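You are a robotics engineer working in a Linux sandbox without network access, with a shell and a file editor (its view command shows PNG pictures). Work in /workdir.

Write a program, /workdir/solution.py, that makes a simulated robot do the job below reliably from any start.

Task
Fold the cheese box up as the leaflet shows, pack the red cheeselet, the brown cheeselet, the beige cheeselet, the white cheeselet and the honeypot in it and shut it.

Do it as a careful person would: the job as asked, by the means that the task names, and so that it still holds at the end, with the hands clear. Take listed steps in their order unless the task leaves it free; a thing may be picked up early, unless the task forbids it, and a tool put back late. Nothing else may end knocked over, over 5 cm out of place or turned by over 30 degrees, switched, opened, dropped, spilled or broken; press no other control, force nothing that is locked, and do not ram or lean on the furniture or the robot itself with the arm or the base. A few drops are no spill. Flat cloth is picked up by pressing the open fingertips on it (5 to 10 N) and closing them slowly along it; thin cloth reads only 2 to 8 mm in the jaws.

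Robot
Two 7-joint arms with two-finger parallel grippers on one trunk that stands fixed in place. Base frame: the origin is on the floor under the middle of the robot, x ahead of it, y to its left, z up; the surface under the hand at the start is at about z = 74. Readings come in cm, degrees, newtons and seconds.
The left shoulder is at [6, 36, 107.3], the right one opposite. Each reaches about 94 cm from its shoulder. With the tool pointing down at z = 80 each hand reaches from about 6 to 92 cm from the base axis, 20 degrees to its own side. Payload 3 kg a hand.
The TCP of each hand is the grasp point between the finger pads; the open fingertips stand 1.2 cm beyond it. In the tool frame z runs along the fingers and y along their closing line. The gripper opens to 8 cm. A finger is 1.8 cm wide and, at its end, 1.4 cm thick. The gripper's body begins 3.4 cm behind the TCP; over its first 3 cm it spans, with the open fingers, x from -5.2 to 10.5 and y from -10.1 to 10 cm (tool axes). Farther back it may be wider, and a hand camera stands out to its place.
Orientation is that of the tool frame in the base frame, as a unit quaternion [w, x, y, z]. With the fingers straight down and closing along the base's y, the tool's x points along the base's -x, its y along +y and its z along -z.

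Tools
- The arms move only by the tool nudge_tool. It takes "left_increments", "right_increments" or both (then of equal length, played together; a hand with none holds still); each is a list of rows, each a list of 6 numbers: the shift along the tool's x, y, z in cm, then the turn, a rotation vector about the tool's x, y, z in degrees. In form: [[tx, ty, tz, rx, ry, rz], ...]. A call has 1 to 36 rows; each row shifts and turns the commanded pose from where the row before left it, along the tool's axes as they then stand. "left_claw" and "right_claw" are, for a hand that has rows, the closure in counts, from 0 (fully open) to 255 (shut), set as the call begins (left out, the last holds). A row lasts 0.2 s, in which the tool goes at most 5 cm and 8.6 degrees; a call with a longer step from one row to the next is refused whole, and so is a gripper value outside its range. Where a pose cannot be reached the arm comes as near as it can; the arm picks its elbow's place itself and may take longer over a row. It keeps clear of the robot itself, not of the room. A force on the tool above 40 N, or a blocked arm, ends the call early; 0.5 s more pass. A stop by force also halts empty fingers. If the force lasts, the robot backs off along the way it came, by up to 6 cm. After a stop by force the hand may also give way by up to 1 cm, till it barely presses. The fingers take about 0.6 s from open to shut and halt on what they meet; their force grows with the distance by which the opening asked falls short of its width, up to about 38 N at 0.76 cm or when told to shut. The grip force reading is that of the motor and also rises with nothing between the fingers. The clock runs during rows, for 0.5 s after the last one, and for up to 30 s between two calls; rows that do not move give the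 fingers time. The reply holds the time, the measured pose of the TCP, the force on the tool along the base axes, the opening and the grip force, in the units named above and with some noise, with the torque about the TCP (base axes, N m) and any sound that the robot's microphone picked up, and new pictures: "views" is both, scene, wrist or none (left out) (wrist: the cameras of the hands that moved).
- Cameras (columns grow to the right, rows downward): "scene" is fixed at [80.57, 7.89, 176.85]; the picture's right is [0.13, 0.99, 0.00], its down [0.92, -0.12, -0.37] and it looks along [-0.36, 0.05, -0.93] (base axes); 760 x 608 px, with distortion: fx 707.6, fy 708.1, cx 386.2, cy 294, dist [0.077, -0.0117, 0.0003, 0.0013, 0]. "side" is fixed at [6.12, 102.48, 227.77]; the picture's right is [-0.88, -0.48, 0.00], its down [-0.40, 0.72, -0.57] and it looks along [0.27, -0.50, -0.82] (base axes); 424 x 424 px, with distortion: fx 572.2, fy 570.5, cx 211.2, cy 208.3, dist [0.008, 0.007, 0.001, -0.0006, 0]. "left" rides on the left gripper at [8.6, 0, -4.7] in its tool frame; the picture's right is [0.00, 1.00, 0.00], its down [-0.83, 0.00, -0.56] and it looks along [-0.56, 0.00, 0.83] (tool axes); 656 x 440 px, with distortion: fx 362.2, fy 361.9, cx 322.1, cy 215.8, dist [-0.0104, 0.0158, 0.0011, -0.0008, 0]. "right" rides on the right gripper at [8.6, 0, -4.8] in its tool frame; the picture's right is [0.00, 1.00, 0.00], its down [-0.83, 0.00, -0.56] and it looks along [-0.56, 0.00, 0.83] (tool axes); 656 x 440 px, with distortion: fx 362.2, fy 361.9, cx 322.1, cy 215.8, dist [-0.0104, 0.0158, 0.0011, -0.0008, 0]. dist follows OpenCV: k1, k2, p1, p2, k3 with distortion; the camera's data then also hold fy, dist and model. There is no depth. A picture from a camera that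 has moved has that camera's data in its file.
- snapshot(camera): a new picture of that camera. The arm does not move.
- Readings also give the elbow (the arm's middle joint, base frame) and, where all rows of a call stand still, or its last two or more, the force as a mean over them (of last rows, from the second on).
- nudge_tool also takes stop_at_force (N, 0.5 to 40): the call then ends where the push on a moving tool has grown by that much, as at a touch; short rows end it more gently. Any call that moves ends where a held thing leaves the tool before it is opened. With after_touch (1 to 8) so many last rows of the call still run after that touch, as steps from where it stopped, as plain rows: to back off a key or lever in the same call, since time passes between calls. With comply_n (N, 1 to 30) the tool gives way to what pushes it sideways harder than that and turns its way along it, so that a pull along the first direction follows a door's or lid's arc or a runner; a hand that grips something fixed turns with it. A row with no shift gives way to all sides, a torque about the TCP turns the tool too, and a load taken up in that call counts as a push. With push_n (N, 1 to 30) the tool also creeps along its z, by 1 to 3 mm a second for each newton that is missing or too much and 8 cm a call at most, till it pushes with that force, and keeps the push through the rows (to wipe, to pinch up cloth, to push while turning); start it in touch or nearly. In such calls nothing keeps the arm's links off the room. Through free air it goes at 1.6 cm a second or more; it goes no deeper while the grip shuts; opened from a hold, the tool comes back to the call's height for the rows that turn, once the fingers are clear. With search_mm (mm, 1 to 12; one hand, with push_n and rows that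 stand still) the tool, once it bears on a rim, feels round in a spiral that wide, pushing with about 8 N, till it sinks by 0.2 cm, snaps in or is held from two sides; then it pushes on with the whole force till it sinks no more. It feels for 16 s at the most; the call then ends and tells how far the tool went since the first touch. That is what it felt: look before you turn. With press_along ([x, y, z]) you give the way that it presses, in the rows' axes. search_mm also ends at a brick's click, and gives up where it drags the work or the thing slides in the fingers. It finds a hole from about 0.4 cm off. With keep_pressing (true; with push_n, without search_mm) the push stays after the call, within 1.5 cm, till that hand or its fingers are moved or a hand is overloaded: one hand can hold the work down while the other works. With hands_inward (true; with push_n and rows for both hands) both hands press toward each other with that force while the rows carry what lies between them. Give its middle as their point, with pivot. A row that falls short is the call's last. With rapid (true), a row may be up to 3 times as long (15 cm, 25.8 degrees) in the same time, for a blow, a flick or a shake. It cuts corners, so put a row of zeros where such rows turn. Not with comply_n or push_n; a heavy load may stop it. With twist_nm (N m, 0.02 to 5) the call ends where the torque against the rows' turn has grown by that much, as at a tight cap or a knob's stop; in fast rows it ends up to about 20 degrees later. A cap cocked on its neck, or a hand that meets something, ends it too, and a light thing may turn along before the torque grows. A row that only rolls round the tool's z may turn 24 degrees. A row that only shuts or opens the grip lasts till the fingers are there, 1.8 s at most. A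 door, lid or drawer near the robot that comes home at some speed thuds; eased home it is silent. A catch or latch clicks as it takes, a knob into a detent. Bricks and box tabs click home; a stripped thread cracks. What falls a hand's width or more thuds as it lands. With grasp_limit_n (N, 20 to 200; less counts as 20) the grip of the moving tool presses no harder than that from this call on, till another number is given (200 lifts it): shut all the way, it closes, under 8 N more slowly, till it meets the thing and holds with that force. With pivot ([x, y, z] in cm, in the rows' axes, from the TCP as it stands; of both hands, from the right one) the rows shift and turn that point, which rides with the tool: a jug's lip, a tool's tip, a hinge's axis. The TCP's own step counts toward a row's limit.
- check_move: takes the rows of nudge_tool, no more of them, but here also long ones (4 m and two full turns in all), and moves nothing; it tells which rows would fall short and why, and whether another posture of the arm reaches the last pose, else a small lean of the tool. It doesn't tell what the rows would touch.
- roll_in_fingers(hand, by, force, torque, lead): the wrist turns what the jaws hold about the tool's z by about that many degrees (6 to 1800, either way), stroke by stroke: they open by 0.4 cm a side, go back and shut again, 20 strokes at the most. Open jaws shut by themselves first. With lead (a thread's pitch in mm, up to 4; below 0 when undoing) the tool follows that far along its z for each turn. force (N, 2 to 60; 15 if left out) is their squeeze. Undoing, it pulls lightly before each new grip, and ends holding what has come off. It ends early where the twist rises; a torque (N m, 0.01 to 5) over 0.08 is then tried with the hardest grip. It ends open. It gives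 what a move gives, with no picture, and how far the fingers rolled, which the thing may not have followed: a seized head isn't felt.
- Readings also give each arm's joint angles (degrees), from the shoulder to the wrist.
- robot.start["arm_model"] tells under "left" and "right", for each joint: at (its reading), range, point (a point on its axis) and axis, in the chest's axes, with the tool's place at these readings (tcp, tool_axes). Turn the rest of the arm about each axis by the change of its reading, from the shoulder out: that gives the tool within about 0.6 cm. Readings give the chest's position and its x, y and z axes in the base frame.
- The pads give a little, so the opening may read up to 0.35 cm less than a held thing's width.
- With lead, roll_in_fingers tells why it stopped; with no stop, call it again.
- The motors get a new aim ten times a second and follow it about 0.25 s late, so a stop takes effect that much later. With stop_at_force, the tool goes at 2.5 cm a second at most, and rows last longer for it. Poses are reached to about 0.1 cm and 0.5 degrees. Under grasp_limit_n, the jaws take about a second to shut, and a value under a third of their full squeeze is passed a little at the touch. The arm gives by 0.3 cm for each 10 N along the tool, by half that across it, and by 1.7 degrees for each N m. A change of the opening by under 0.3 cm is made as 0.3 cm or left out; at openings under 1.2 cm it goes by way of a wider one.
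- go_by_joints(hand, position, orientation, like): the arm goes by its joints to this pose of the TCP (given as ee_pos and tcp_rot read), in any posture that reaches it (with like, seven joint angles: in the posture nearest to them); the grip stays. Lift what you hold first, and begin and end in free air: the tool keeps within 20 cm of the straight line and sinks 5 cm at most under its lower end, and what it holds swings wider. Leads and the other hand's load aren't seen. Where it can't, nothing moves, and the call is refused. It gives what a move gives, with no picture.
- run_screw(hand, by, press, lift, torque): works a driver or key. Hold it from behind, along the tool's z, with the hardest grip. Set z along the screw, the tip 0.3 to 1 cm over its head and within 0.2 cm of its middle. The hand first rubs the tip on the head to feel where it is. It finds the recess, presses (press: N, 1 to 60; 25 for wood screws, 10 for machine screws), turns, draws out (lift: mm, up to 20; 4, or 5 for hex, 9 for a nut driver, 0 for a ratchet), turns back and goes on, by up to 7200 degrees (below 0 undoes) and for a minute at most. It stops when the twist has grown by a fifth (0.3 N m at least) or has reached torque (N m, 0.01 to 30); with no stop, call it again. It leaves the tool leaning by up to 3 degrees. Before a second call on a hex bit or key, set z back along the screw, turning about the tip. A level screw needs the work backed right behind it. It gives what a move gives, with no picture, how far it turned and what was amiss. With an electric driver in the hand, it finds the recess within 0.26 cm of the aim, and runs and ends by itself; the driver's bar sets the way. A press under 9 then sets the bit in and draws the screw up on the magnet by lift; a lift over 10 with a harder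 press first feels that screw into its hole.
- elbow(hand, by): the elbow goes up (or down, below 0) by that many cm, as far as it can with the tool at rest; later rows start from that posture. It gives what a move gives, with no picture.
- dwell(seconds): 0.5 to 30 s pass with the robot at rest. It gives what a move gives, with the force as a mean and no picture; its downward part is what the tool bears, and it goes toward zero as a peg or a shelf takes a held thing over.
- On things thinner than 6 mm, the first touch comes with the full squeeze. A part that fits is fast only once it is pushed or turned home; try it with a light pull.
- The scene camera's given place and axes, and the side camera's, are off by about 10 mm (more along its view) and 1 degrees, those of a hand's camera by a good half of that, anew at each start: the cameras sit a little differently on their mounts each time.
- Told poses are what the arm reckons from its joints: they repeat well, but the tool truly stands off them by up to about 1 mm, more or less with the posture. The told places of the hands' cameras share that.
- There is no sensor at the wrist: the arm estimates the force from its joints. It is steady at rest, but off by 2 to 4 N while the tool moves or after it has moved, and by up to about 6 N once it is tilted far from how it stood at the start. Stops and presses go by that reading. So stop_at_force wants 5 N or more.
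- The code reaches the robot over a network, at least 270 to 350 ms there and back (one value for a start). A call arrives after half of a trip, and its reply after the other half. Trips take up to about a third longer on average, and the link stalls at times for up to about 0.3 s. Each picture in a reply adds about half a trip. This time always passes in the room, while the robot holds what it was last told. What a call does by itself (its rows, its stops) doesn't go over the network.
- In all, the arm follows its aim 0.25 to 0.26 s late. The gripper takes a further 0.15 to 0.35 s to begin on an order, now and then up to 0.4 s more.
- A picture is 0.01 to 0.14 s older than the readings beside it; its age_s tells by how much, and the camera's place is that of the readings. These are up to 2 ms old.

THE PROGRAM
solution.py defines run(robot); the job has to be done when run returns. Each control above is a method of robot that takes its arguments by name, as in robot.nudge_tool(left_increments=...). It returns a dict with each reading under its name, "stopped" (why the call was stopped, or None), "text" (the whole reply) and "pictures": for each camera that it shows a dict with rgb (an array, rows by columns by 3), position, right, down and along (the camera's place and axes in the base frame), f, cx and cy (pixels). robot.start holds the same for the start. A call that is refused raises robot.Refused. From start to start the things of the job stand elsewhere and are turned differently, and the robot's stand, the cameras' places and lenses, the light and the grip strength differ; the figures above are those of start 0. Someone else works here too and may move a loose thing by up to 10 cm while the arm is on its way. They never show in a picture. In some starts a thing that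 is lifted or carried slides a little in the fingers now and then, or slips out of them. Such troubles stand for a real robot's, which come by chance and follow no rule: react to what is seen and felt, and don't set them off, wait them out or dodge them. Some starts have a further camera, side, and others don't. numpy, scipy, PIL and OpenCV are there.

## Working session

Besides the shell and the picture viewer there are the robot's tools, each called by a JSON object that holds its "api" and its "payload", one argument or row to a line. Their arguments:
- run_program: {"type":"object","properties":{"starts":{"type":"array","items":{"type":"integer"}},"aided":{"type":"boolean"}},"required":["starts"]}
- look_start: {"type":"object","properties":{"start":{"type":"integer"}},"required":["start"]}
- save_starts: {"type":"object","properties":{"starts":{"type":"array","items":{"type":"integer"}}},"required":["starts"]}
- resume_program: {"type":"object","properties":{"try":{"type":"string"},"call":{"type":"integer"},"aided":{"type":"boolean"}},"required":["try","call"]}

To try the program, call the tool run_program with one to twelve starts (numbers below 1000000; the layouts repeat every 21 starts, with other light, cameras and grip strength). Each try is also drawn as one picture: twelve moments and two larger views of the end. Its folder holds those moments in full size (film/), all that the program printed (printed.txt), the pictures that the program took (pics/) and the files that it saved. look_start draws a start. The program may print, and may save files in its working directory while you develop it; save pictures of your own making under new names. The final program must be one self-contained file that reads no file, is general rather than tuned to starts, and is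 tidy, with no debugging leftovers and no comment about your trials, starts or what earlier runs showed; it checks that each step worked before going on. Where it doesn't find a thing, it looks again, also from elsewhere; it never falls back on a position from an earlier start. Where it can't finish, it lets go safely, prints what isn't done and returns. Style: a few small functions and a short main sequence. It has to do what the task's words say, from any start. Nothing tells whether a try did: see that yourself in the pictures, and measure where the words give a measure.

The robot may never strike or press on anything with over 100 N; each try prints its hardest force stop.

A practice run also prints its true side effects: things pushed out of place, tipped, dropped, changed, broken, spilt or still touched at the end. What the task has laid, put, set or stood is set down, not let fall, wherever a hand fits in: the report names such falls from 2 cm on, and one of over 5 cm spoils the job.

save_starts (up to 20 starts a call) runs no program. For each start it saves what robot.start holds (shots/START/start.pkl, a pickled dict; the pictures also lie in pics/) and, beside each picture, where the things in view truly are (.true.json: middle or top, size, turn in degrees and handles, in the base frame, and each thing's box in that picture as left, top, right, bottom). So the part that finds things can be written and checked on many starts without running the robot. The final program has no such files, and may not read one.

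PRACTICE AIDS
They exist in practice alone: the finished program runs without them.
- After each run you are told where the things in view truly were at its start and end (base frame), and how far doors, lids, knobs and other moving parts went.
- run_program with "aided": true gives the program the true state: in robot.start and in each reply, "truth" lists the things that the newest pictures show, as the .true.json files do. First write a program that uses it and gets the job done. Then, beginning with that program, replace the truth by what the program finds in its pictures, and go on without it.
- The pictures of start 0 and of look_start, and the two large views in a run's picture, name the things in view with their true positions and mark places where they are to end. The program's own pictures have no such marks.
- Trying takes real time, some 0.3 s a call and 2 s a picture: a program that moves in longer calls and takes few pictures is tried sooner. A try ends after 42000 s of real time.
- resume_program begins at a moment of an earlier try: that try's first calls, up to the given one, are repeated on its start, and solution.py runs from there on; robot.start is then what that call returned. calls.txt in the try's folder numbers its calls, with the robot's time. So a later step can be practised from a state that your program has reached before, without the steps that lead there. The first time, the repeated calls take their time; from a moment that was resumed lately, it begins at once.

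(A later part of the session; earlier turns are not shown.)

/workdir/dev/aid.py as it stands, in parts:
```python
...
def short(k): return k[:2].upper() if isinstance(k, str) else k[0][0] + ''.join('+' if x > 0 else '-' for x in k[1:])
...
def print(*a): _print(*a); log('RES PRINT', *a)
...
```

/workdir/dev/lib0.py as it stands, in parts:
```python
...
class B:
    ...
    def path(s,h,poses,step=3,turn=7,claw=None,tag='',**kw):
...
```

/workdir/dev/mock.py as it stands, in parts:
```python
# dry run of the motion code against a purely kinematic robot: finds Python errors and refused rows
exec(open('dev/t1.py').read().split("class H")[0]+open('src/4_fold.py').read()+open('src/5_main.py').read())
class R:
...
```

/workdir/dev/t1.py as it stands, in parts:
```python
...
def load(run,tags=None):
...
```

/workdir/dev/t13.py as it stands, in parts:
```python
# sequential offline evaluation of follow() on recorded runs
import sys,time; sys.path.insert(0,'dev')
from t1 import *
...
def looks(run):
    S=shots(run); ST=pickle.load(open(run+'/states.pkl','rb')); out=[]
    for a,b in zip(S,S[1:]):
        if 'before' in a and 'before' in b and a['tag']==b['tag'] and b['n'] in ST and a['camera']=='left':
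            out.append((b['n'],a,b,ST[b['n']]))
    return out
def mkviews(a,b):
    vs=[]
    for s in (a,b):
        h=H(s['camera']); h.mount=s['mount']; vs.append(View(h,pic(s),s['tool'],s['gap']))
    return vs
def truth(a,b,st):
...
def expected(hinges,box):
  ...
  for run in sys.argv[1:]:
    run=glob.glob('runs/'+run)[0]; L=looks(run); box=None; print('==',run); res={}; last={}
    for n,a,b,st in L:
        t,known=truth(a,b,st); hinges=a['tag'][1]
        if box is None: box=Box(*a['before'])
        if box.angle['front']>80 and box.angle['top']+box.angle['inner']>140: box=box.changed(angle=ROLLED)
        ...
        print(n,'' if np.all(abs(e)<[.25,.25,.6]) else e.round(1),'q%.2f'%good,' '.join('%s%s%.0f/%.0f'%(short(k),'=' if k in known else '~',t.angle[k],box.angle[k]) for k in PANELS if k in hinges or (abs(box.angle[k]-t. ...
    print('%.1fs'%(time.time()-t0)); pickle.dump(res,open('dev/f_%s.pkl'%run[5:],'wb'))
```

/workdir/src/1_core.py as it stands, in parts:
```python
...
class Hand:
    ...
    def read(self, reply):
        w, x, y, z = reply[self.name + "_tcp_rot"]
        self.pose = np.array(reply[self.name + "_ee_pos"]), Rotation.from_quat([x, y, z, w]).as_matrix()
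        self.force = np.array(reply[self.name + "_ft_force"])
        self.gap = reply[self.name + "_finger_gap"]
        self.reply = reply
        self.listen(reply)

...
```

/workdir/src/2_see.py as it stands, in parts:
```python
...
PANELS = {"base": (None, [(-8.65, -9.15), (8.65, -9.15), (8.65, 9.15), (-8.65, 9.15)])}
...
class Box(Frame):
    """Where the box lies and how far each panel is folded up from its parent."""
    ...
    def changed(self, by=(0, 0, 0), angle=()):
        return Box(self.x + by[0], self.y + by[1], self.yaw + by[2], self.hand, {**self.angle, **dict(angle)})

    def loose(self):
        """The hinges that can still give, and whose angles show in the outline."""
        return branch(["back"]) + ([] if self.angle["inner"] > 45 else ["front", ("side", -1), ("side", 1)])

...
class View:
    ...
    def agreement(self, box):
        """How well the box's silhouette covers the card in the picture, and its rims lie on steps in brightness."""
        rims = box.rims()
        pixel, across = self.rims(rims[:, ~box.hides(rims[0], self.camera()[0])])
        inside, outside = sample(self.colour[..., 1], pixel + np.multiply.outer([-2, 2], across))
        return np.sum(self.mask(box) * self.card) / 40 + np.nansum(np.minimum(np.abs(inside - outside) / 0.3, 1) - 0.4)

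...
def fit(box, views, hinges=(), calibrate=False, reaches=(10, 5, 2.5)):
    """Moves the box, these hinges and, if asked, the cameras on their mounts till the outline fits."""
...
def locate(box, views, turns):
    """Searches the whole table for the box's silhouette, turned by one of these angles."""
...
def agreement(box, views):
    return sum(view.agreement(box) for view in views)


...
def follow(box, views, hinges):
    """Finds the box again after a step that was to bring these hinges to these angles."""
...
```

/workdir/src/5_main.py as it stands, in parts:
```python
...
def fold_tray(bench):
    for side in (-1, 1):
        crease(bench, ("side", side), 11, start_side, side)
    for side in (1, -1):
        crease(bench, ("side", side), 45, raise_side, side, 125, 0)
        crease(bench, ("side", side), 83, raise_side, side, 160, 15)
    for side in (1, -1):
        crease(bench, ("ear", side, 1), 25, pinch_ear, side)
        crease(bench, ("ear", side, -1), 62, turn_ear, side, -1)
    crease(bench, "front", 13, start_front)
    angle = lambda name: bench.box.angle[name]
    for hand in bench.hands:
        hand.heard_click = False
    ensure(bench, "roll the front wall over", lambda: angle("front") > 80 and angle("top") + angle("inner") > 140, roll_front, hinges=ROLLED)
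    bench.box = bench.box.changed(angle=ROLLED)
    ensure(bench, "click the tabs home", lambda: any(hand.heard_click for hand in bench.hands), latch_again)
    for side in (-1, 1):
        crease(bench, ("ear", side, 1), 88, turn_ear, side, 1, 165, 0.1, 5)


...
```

```bash
cd /workdir && export OMP_NUM_THREADS=1; time (python3 dev/t13.py 076_start3 074_start0 074_start17 > /tmp/a.txt 2>&1 & python3 dev/t13.py 076_start5 072_start17 074_start19 > /tmp/b.txt 2>&1; wait); cat /tmp/a.txt /tmp/b.txt | sed -E 's/[0-9]+  q0.9[0-9] ; //g; s/ q0.9[0-9]//g'
```

```text
== runs/076_start3
130  s-=20/16; 158  s+=18/18; 180  s+=62/61; 203  s+=87/88; 225  s-=54/55; 248  s-=90/90; 272  e++~47/47; 293  e+-=77/77; 317  e-+~47/46; 338  e--=73/73; 365  FR=19/19; 406 [-0.7 -0.   0.9] q0.55 FR=89/90 TO=88/93 IN=91/89 s-=90/80 e--=90/84 s+=90/80 e+-=90/107; 429 [-0.7 -0.1  0.9] q0.55 e-+~97/116; 452  q0.58 e++~97/90; 478  q0.59 w+=22/19; 504  q0.59 w-=20/17; 526  q0.57 w+=57/56; 549 [ 0.8  0.  -1.3] q0.52 w+=92/94; 571  q0.58 w-=53/52; 594 [-0.6 -0.   0.7] q0.58 w-=89/92; 610 [-0.7  0.   1.2] q0.52 BA=34/31; 623 [-0.7  0.   0.3] q0.56 FL=47/44 w-=89/96 w+=92/82; 637 [-0.7  0.   0.3] q0.54 ; 655 [-0.7  0.   0.4] q0.56 ; 673 [-0.7  0.   0.4] q0.55 ; 687 [-0.7  0.   0.4] q0.55 ; 705 [-0.7 -0.   0.5] q0.56 FL=47/38; 719 [-0.7 -0.   0.4] q0.56 ; 740 [-0.7  0.1  0.4] q0.57 ; 758 [-0.7 -0.   0.2] q0.57 ; 789 [ 0.8  0.5 -1.6] q0.24 BA=50/29 LI=52/84 FL=47/4 w+=91/103; 812 [ 0.2 -0.5  1.4] q0.28 BA=29/23 LI=50/57 FL=68/44 w-=89/79; 834  q0.58 BA=14/14 LI=46/46 FL=68/57 w+=92/97; 4.6s
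== runs/074_start0
30  q1.00 ; 48  q1.00 ; 62  q1.00 ; 80  q1.00 ; 91  q1.00 ; 101  q1.00 ; 111  q1.00 ; 154  s-=20/22; 175  s+=1/2; 198  s+=17/13; 215  s+=62/59; 233 [-0.1  0.2 -0.7] s+=90/88 e++~0/-9; 250  s-=54/53; 268  s-=88/89 e-+~0/-15; 285  e-+~75/1; 302  e++~75/79; 319  e+-=76/78; 336  e--=77/77; 358  FR=21/22; 396  q0.68 FR=89/88 TO=87/88 IN=92/86 s-=90/80 e--=90/103 s+=90/80; 414  q0.69 e-+~97/11; 432  q0.69 e++~97/87; 455 [0.6 0.  1.5] q0.63 w+=23/26; 480 [0.6 0.1 1.5] q0.63 w-=1/6; 503  q0.68 w-=21/19; 521  q0.67 w+=88/87; 539  q0.66 w-=90/89; 553 [0.7 0.1 0.8] q0.66 TO=75/90 IN=104/90 BA=0/-2; 567 [ 0.6 -0.1  1.5] q0.48 FR=52/90 TO=52/90 IN=67/90 BA=-0/-1; 578 [-0.6 -0.8 -1.1] q0.42 FR=48/90 TO=56/90 IN=62/90 BA=-2/-6 FL=1/-13 w+=88/83; 5.9s
== runs/074_start17
102  s-=20/18; 125  s+=19/20; 142  s+=58/59; 161  s-~20/24 s+=80/82; 179  s+=88/91; 196  s-=54/55; 214  s-=89/90 e-+~0/-13; 233  e-+~0/1; 250  e-+~75/78; 267  e++~75/80; 284  e+-=76/80; 301  e--=75/76; 322  FR=0/0; 344  q1.00 FR=19/19; 382  q0.60 FR=89/90 TO=87/93 IN=92/80 s-=90/81 e--=90/107 s+=90/82; 400  q0.62 e-+~97/86; 418  q0.62 e++~97/104; 441  q0.61 w+=22/21; 464 [-0.6 -0.2  1.4] q0.58 w-=19/18; 2.2s
== runs/076_start5
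136  s-=20/16; 163  s+=1/3; 191  s+=18/21; 213  s+=60/61; 236  s+=88/89; 258  s-=55/53; 281  s-=91/88; 305  e++~47/46; 326  e+-=75/77; 350  e-+~47/47; 371  e--=75/74; 398  FR=18/18; 439  q0.52 FR=89/86 TO=92/64 IN=87/90 s-=89/80 s+=90/80; 462  q0.60 e-+~97/105; 485  q0.60 e++~97/88; 511 [ 0.3 -0.2 -0.3] q0.53 w+=23/24; 537 [ 0.4 -0.2 -1.1] q0.56 w-=22/17; 559  q0.61 w+=57/56; 582 [ 0.6 -0.3 -1.1] q0.50 w+=93/98; 604  q0.58 w-=56/54; 627 [ 0.5 -0.2 -1.5] q0.45 LI=-0/8 FL=1/-5 w-=94/124; 643 [ 0.6 -0.3 -1.4] q0.49 BA=34/35; 656  q0.53 FL=47/45; 674  q0.52 ; 692  q0.53 ; 710  q0.53 ; 732 [-0.1 -0.3  0.3] q0.53 ; 753  q0.53 ; 785  q0.51 BA=88/89 LI~87/92 FL=85/59 e-+=89/105 w+~93/77; 794  q0.51 BA=88/90 LI~90/92 FL=85/59 w+~93/70; 803  q0.51 BA=88/90 LI~90/93 FL=85/64 w+~93/77; 812  q0.50 BA=88/89 LI~90/93 FL=85/64; 4.5s
== runs/072_start17
102  s-=19/20; 125  s+=22/21; 143  s+=80/79; 161  s-=79/79; 178  e-+~75/76; 195  e++~75/74; 212  e+-=75/73; 229  e--=72/74; 251  q1.00 FR=18/19; 278  q0.88 FR=56/53 TO=28/45 IN=13/1 e+-=80/86; 304  FR=56/54 TO=28/58 IN=31/1; 330  FR=56/53 TO=28/59 IN=31/1; 5.9s
== runs/074_start19
41  q0.86 ; 95  s-=17/20; 116  s+=1/-0; 139  s+=18/19; 156  s+=62/61; 174  s+=86/89 e++~0/-11; 191 [-0.3  0.1 -0. ] s-=58/59; 209  s-=88/86; 226  e-+~75/80; 243  e++~75/81; 260  e+-=75/74; 277  e--=74/73; 299  FR=19/18; 337  q0.67 FR=89/86 TO=88/105 IN=91/69 s-=88/78 s+=90/80; 355  q0.68 e-+~97/88; 373 [-0.3 -0.  -0.2] q0.66 e++~97/89; 396  q0.68 w+=23/20; 419  q0.69 w-=22/20; 437  q0.67 w+=84/84; 455 [-0.9 -0.1 -1.4] q0.58 w-=88/91; 470 [-0.8 -0.1 -1.2] q0.59 BA=34/31; 484  q0.65 FL=47/41; 502  q0.64 FL=47/35; 523  q0.65 ; 541  q0.64 ; 562  q0.65 ; 572  q0.65 ; 582  q0.65 ; 592  q0.65 ; 602  q0.65 ; 612  q0.65 ; 622  q0.65 ; 2.4s
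real	5m59.351s
user	11m12.176s
sys	0m0.564s
```

```bash
cd /workdir && export OMP_NUM_THREADS=1; cat > dev/t16.py <<'E'
import sys; sys.path.insert(0,'dev')
from t13 import *
run=glob.glob('runs/'+sys.argv[1])[0]; L=looks(run); R=pickle.load(open('dev/f_%s.pkl'%run[5:],'rb'))
i=[l[0] for l in L].index(int(sys.argv[2])); n,a,b,st=L[i]; box=Box(*R[L[i-1][0]]); views=mkviews(a,b); hinges=expected(a['tag'][1],box)
def show(tag,b): print(tag,np.array([b.x,b.y,b.yaw]),'%.0f'%agreement(b,views),' '.join('%s%.0f'%(short(k),b.angle[k]) for k in PANELS))
show('true',truth(a,b,st)[0]); print(hinges)
for g in (box,box.changed(angle=hinges)):
    g=locate(locate(g,views,range(-8,9,2)),views,[0]); show('loc',g)
    g=fit(g,views,g.loose(),reaches=(8,4))[0]; show('fit',g)
E
python3 dev/t16.py 076_start3 406
```

```text
true [  53.3    4.  -177. ] 1813 BA0 FR89 TO88 IN91 BA1 LI-1 FL1 s-90 e--90 e-+47 w-1 s+90 e+-90 e++47 w+1
{'front': 90.0, 'top': 90.0, 'inner': 90.0, ('ear', -1, -1): 90.0, ('ear', 1, -1): 90.0}
loc [ 54.     4.   180.92] 1218 BA0 FR19 TO1 IN-1 BA0 LI-0 FL1 s-80 e--73 e-+46 w-2 s+80 e+-77 e++47 w+3
fit [ 53.31   4.02 182.56] 1423 BA0 FR28 TO1 IN-1 BA1 LI-2 FL1 s-91 e--73 e-+46 w-2 s+89 e+-77 e++47 w+3
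loc [ 52.5    4.   184.92] 1538 BA0 FR90 TO90 IN90 BA0 LI-0 FL1 s-80 e--90 e-+46 w-2 s+80 e+-90 e++47 w+3
fit [ 52.67   3.97 183.85] 1609 BA0 FR90 TO90 IN90 BA1 LI-2 FL1 s-80 e--90 e-+46 w--1 s+80 e+-90 e++47 w+4
```

```bash
cd /workdir && sed -i 's/^ROLLED = .*/ROLLED = dict.fromkeys(["front", "top", "inner", ("side", -1), ("side", 1), ("ear", -1, -1), ("ear", 1, -1)], 89.0)/' src/2_see.py && export OMP_NUM_THREADS=1; sed -i 's/    for n,a,b,st in L:\n        t,known/XX/' dev/t13.py; python3 - <<'E'
s=open('/workdir/dev/t13.py').read()
s=s.replace("        if box is None: box=Box(*a['before'])","        if box is None and n<int(os.environ.get('FROM',0)): continue\n        if box is None: box=Box(*prev[n])")
s=s.replace("res={}; last={}","res={}; last={}; prev={l[0]:p[3]['box'] for p,l in zip(L,L[1:])}; prev[L[0][0]]=L[0][1]['before']").replace("import sys,time","import sys,time,os")
open('/workdir/dev/t13.py','w').write(s)
E
time (FROM=380 python3 dev/t13.py 076_start3 076_start4 076_start0 > /tmp/a.txt 2>&1 & FROM=380 python3 dev/t13.py 076_start5 076_start17 076_start19 > /tmp/b.txt 2>&1; wait); cat /tmp/a.txt /tmp/b.txt | sed -E 's/[0-9]+  q0.9[0-9] ; //g; s/ q0.9[0-9]//g'; python3 dev/mock.py
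```

```text
== runs/076_start3
406  q0.88 FR=89/89 TO=88/94 IN=91/77 e--=90/80 e+-=90/96; 429  q0.86 e-+~97/96; 452 [ 0.1  0.  -0.6] q0.85 e++~97/97; 478 [ 0.1  0.1 -0.7] q0.86 w+=22/19; 504  q0.87 w-=20/17; 526  q0.85 w+=57/56; 549  q0.87 w+=92/91; 571  q0.86 w-=53/52; 594 [ 0.1  0.  -0.6] q0.85 w-=89/88; 610  q0.76 BA=34/40 LI=-1/-9 w+=92/97; 623  q0.84 FL=47/46; 637  q0.83 ; 655  q0.84 ; 673  q0.83 ; 687  q0.83 ; 705  q0.83 ; 719  q0.83 ; 740 [ 0.1  0.1 -0.6] q0.84 ; 758 [ 0.1  0.  -0.6] q0.84 ; 789 [ 0.1  0.3 -0.7] q0.54 BA=50/17 LI=52/90 FL=47/14; 812  q0.81 BA=29/27 LI=50/52 FL=68/67; 834  q0.80 BA=14/14 LI=46/46 FL=68/68 w+=92/96; 6.2s
== runs/076_start4
383  q1.00 FR=19/18; 424  FR=89/88 TO=90/105 IN=89/65 e--=90/77 e+-=90/97; 447  e-+~97/96; 470  e++~97/98; 496  w+=21/20; 522  w-=21/16; 544  w+=56/56; 567  w+=93/92; 589  w-=54/54; 612  w-=93/93; 628  BA=34/34; 641  FL=47/44; 768  BA=86/87 LI=81/81 FL=88/39 e-+=89/96 w-~93/83 w+~93/84; 799  q0.87 BA=86/87 LI=81/80 FL=88/84 w+=92/71; 817  q0.89 BA=86/87 LI=81/81 FL=88/86; 5.2s
== runs/076_start0
397  FR=18/18; 438  FR=89/88 TO=88/105 IN=91/33 e+-=90/97; 461  e-+~97/95; 484  e++~97/96; 510  w+=21/18; 536  w-=22/19; 558  w+=50/48; 581  w+=89/88; 603  w-=53/53; 626  w-=92/91; 642  BA=34/33; 655  FL=47/43; 787  q0.86 BA=88/87 LI=95/94 FL=85/56 w-~92/65 e++=89/96 w+~89/80; 6.4s
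== runs/076_start5
398  FR=18/18; 439  q0.83 FR=89/87 TO=92/63 IN=87/89 e--=90/76 e+-=90/75; 462  q0.83 e-+~97/96; 485  q0.84 e++~97/94; 511 [-0.2 -0.2  0.7] q0.84 w+=23/21; 537  q0.86 w-=22/17; 559  q0.87 w+=57/56; 582  q0.72 w+=93/99; 604  q0.85 w-=56/55; 627  q0.81 w-=94/94; 643  q0.75 BA=34/37; 656  q0.77 FL=47/45; 674  q0.77 ; 692  q0.75 ; 710  q0.77 ; 732  q0.78 ; 753  q0.79 ; 785  q0.79 BA=88/90 LI~87/92 FL=85/59 e-+=89/96 e++=89/94 w+~93/77; 794  q0.80 BA=88/90 LI~90/92 FL=85/59; 803  q0.82 BA=88/90 LI~90/93 FL=85/12; 812  q0.79 BA=88/89 LI~90/93 FL=85/13 w-~94/82; 5.7s
== runs/076_start17
415  FR=89/90 TO=89/94 IN=90/77; 438  q0.87 e-+~97/96; 461  q0.85 e++~97/96; 487  q0.82 w+=21/20; 513  q0.86 w-=21/19; 535  q0.87 w+=50/50; 558  q0.89 w+=90/90; 580  q0.88 w-=53/53; 603  q0.81 w-=88/88; 619  q0.77 BA=34/34; 632  q0.79 FL=47/43; 650  q0.78 ; 668  q0.82 ; 686  q0.82 ; 707  q0.79 ; 725  q0.79 ; 739  q0.80 ; 760  q0.81 ; 792  q0.87 BA=88/88 LI=95/98 FL=85/88 e++=89/96 w+~90/72; 5.6s
== runs/076_start19
396  q0.81 FR=89/87 TO=88/107 IN=92/68; 419  e-+~97/98; 442  e++~97/97; 468  w+=22/20; 494  w-=22/17; 516  w+=55/55; 539  w+=90/90; 561  q0.88 w-=52/51; 584  q0.89 w-=90/89; 600  BA=34/33; 613  FL=47/41; 798  BA=88/89 LI=95/92 FL=85/60 w+~90/108; 6.4s
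316 487.3999999999827
316 486.9999999999827
real	5m8.562s
user	9m43.177s
sys	0m0.469s
```

```bash
cd /workdir && python3 - <<'E'
s=open('src/2_see.py').read()
s=s.replace('''([] if self.angle["inner"] > 45 else''','''([] if self.angle["front"] > 80 else''')
open('src/2_see.py','w').write(s)
s=open('src/5_main.py').read()
s=s.replace('''    angle = lambda name: bench.box.angle[name]
''','').replace('''lambda: angle("front") > 80 and angle("top") + angle("inner") > 140, roll_front''','''lambda: bench.box.angle["front"] > 80, roll_front''')
open('src/5_main.py','w').write(s)
E
cat >> dev/t16.py <<'E'
b,q=follow(box,views,hinges); show('1 %.2f'%q,b)
b,q=follow(box,views,{k:b.angle[k] for k in b.loose()}); show('2 %.2f'%q,b)
E
python3 dev/t16.py 076_start3 789; dev/build aid
```

```text
true [  53.3    4.1 -175. ] 1440 BA0 FR89 TO85 IN94 BA50 LI52 FL47 s-90 e--90 e-+97 w-89 s+88 e+-90 e++97 w+91
{'back': 88.0, 'lid': 92.0, 'flap': 88.0}
loc [  52.5    10.   -173.64] 645 BA0 FR89 TO89 IN89 BA34 LI-2 FL51 s-89 e--89 e-+96 w-89 s+89 e+-89 e++97 w+92
fit [  52.25   12.83 -172.41] 483 BA0 FR89 TO89 IN89 BA39 LI-17 FL51 s-89 e--89 e-+96 w-81 s+89 e+-89 e++97 w+93
loc [  53.5     4.   -171.64] 758 BA0 FR89 TO89 IN89 BA88 LI92 FL88 s-89 e--89 e-+96 w-89 s+89 e+-89 e++97 w+92
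fit [  53.36    4.57 -175.42] 902 BA0 FR89 TO89 IN89 BA61 LI103 FL88 s-89 e--89 e-+96 w-90 s+89 e+-89 e++97 w+95
1 0.54 [  53.36    4.41 -175.75] 1359 BA0 FR89 TO89 IN89 BA17 LI90 FL14 s-89 e--89 e-+96 w-90 s+89 e+-89 e++97 w+92
2 0.79 [  53.35    4.59 -175.65] 1479 BA0 FR89 TO89 IN89 BA45 LI58 FL14 s-89 e--89 e-+96 w-92 s+89 e+-89 e++97 w+94
```

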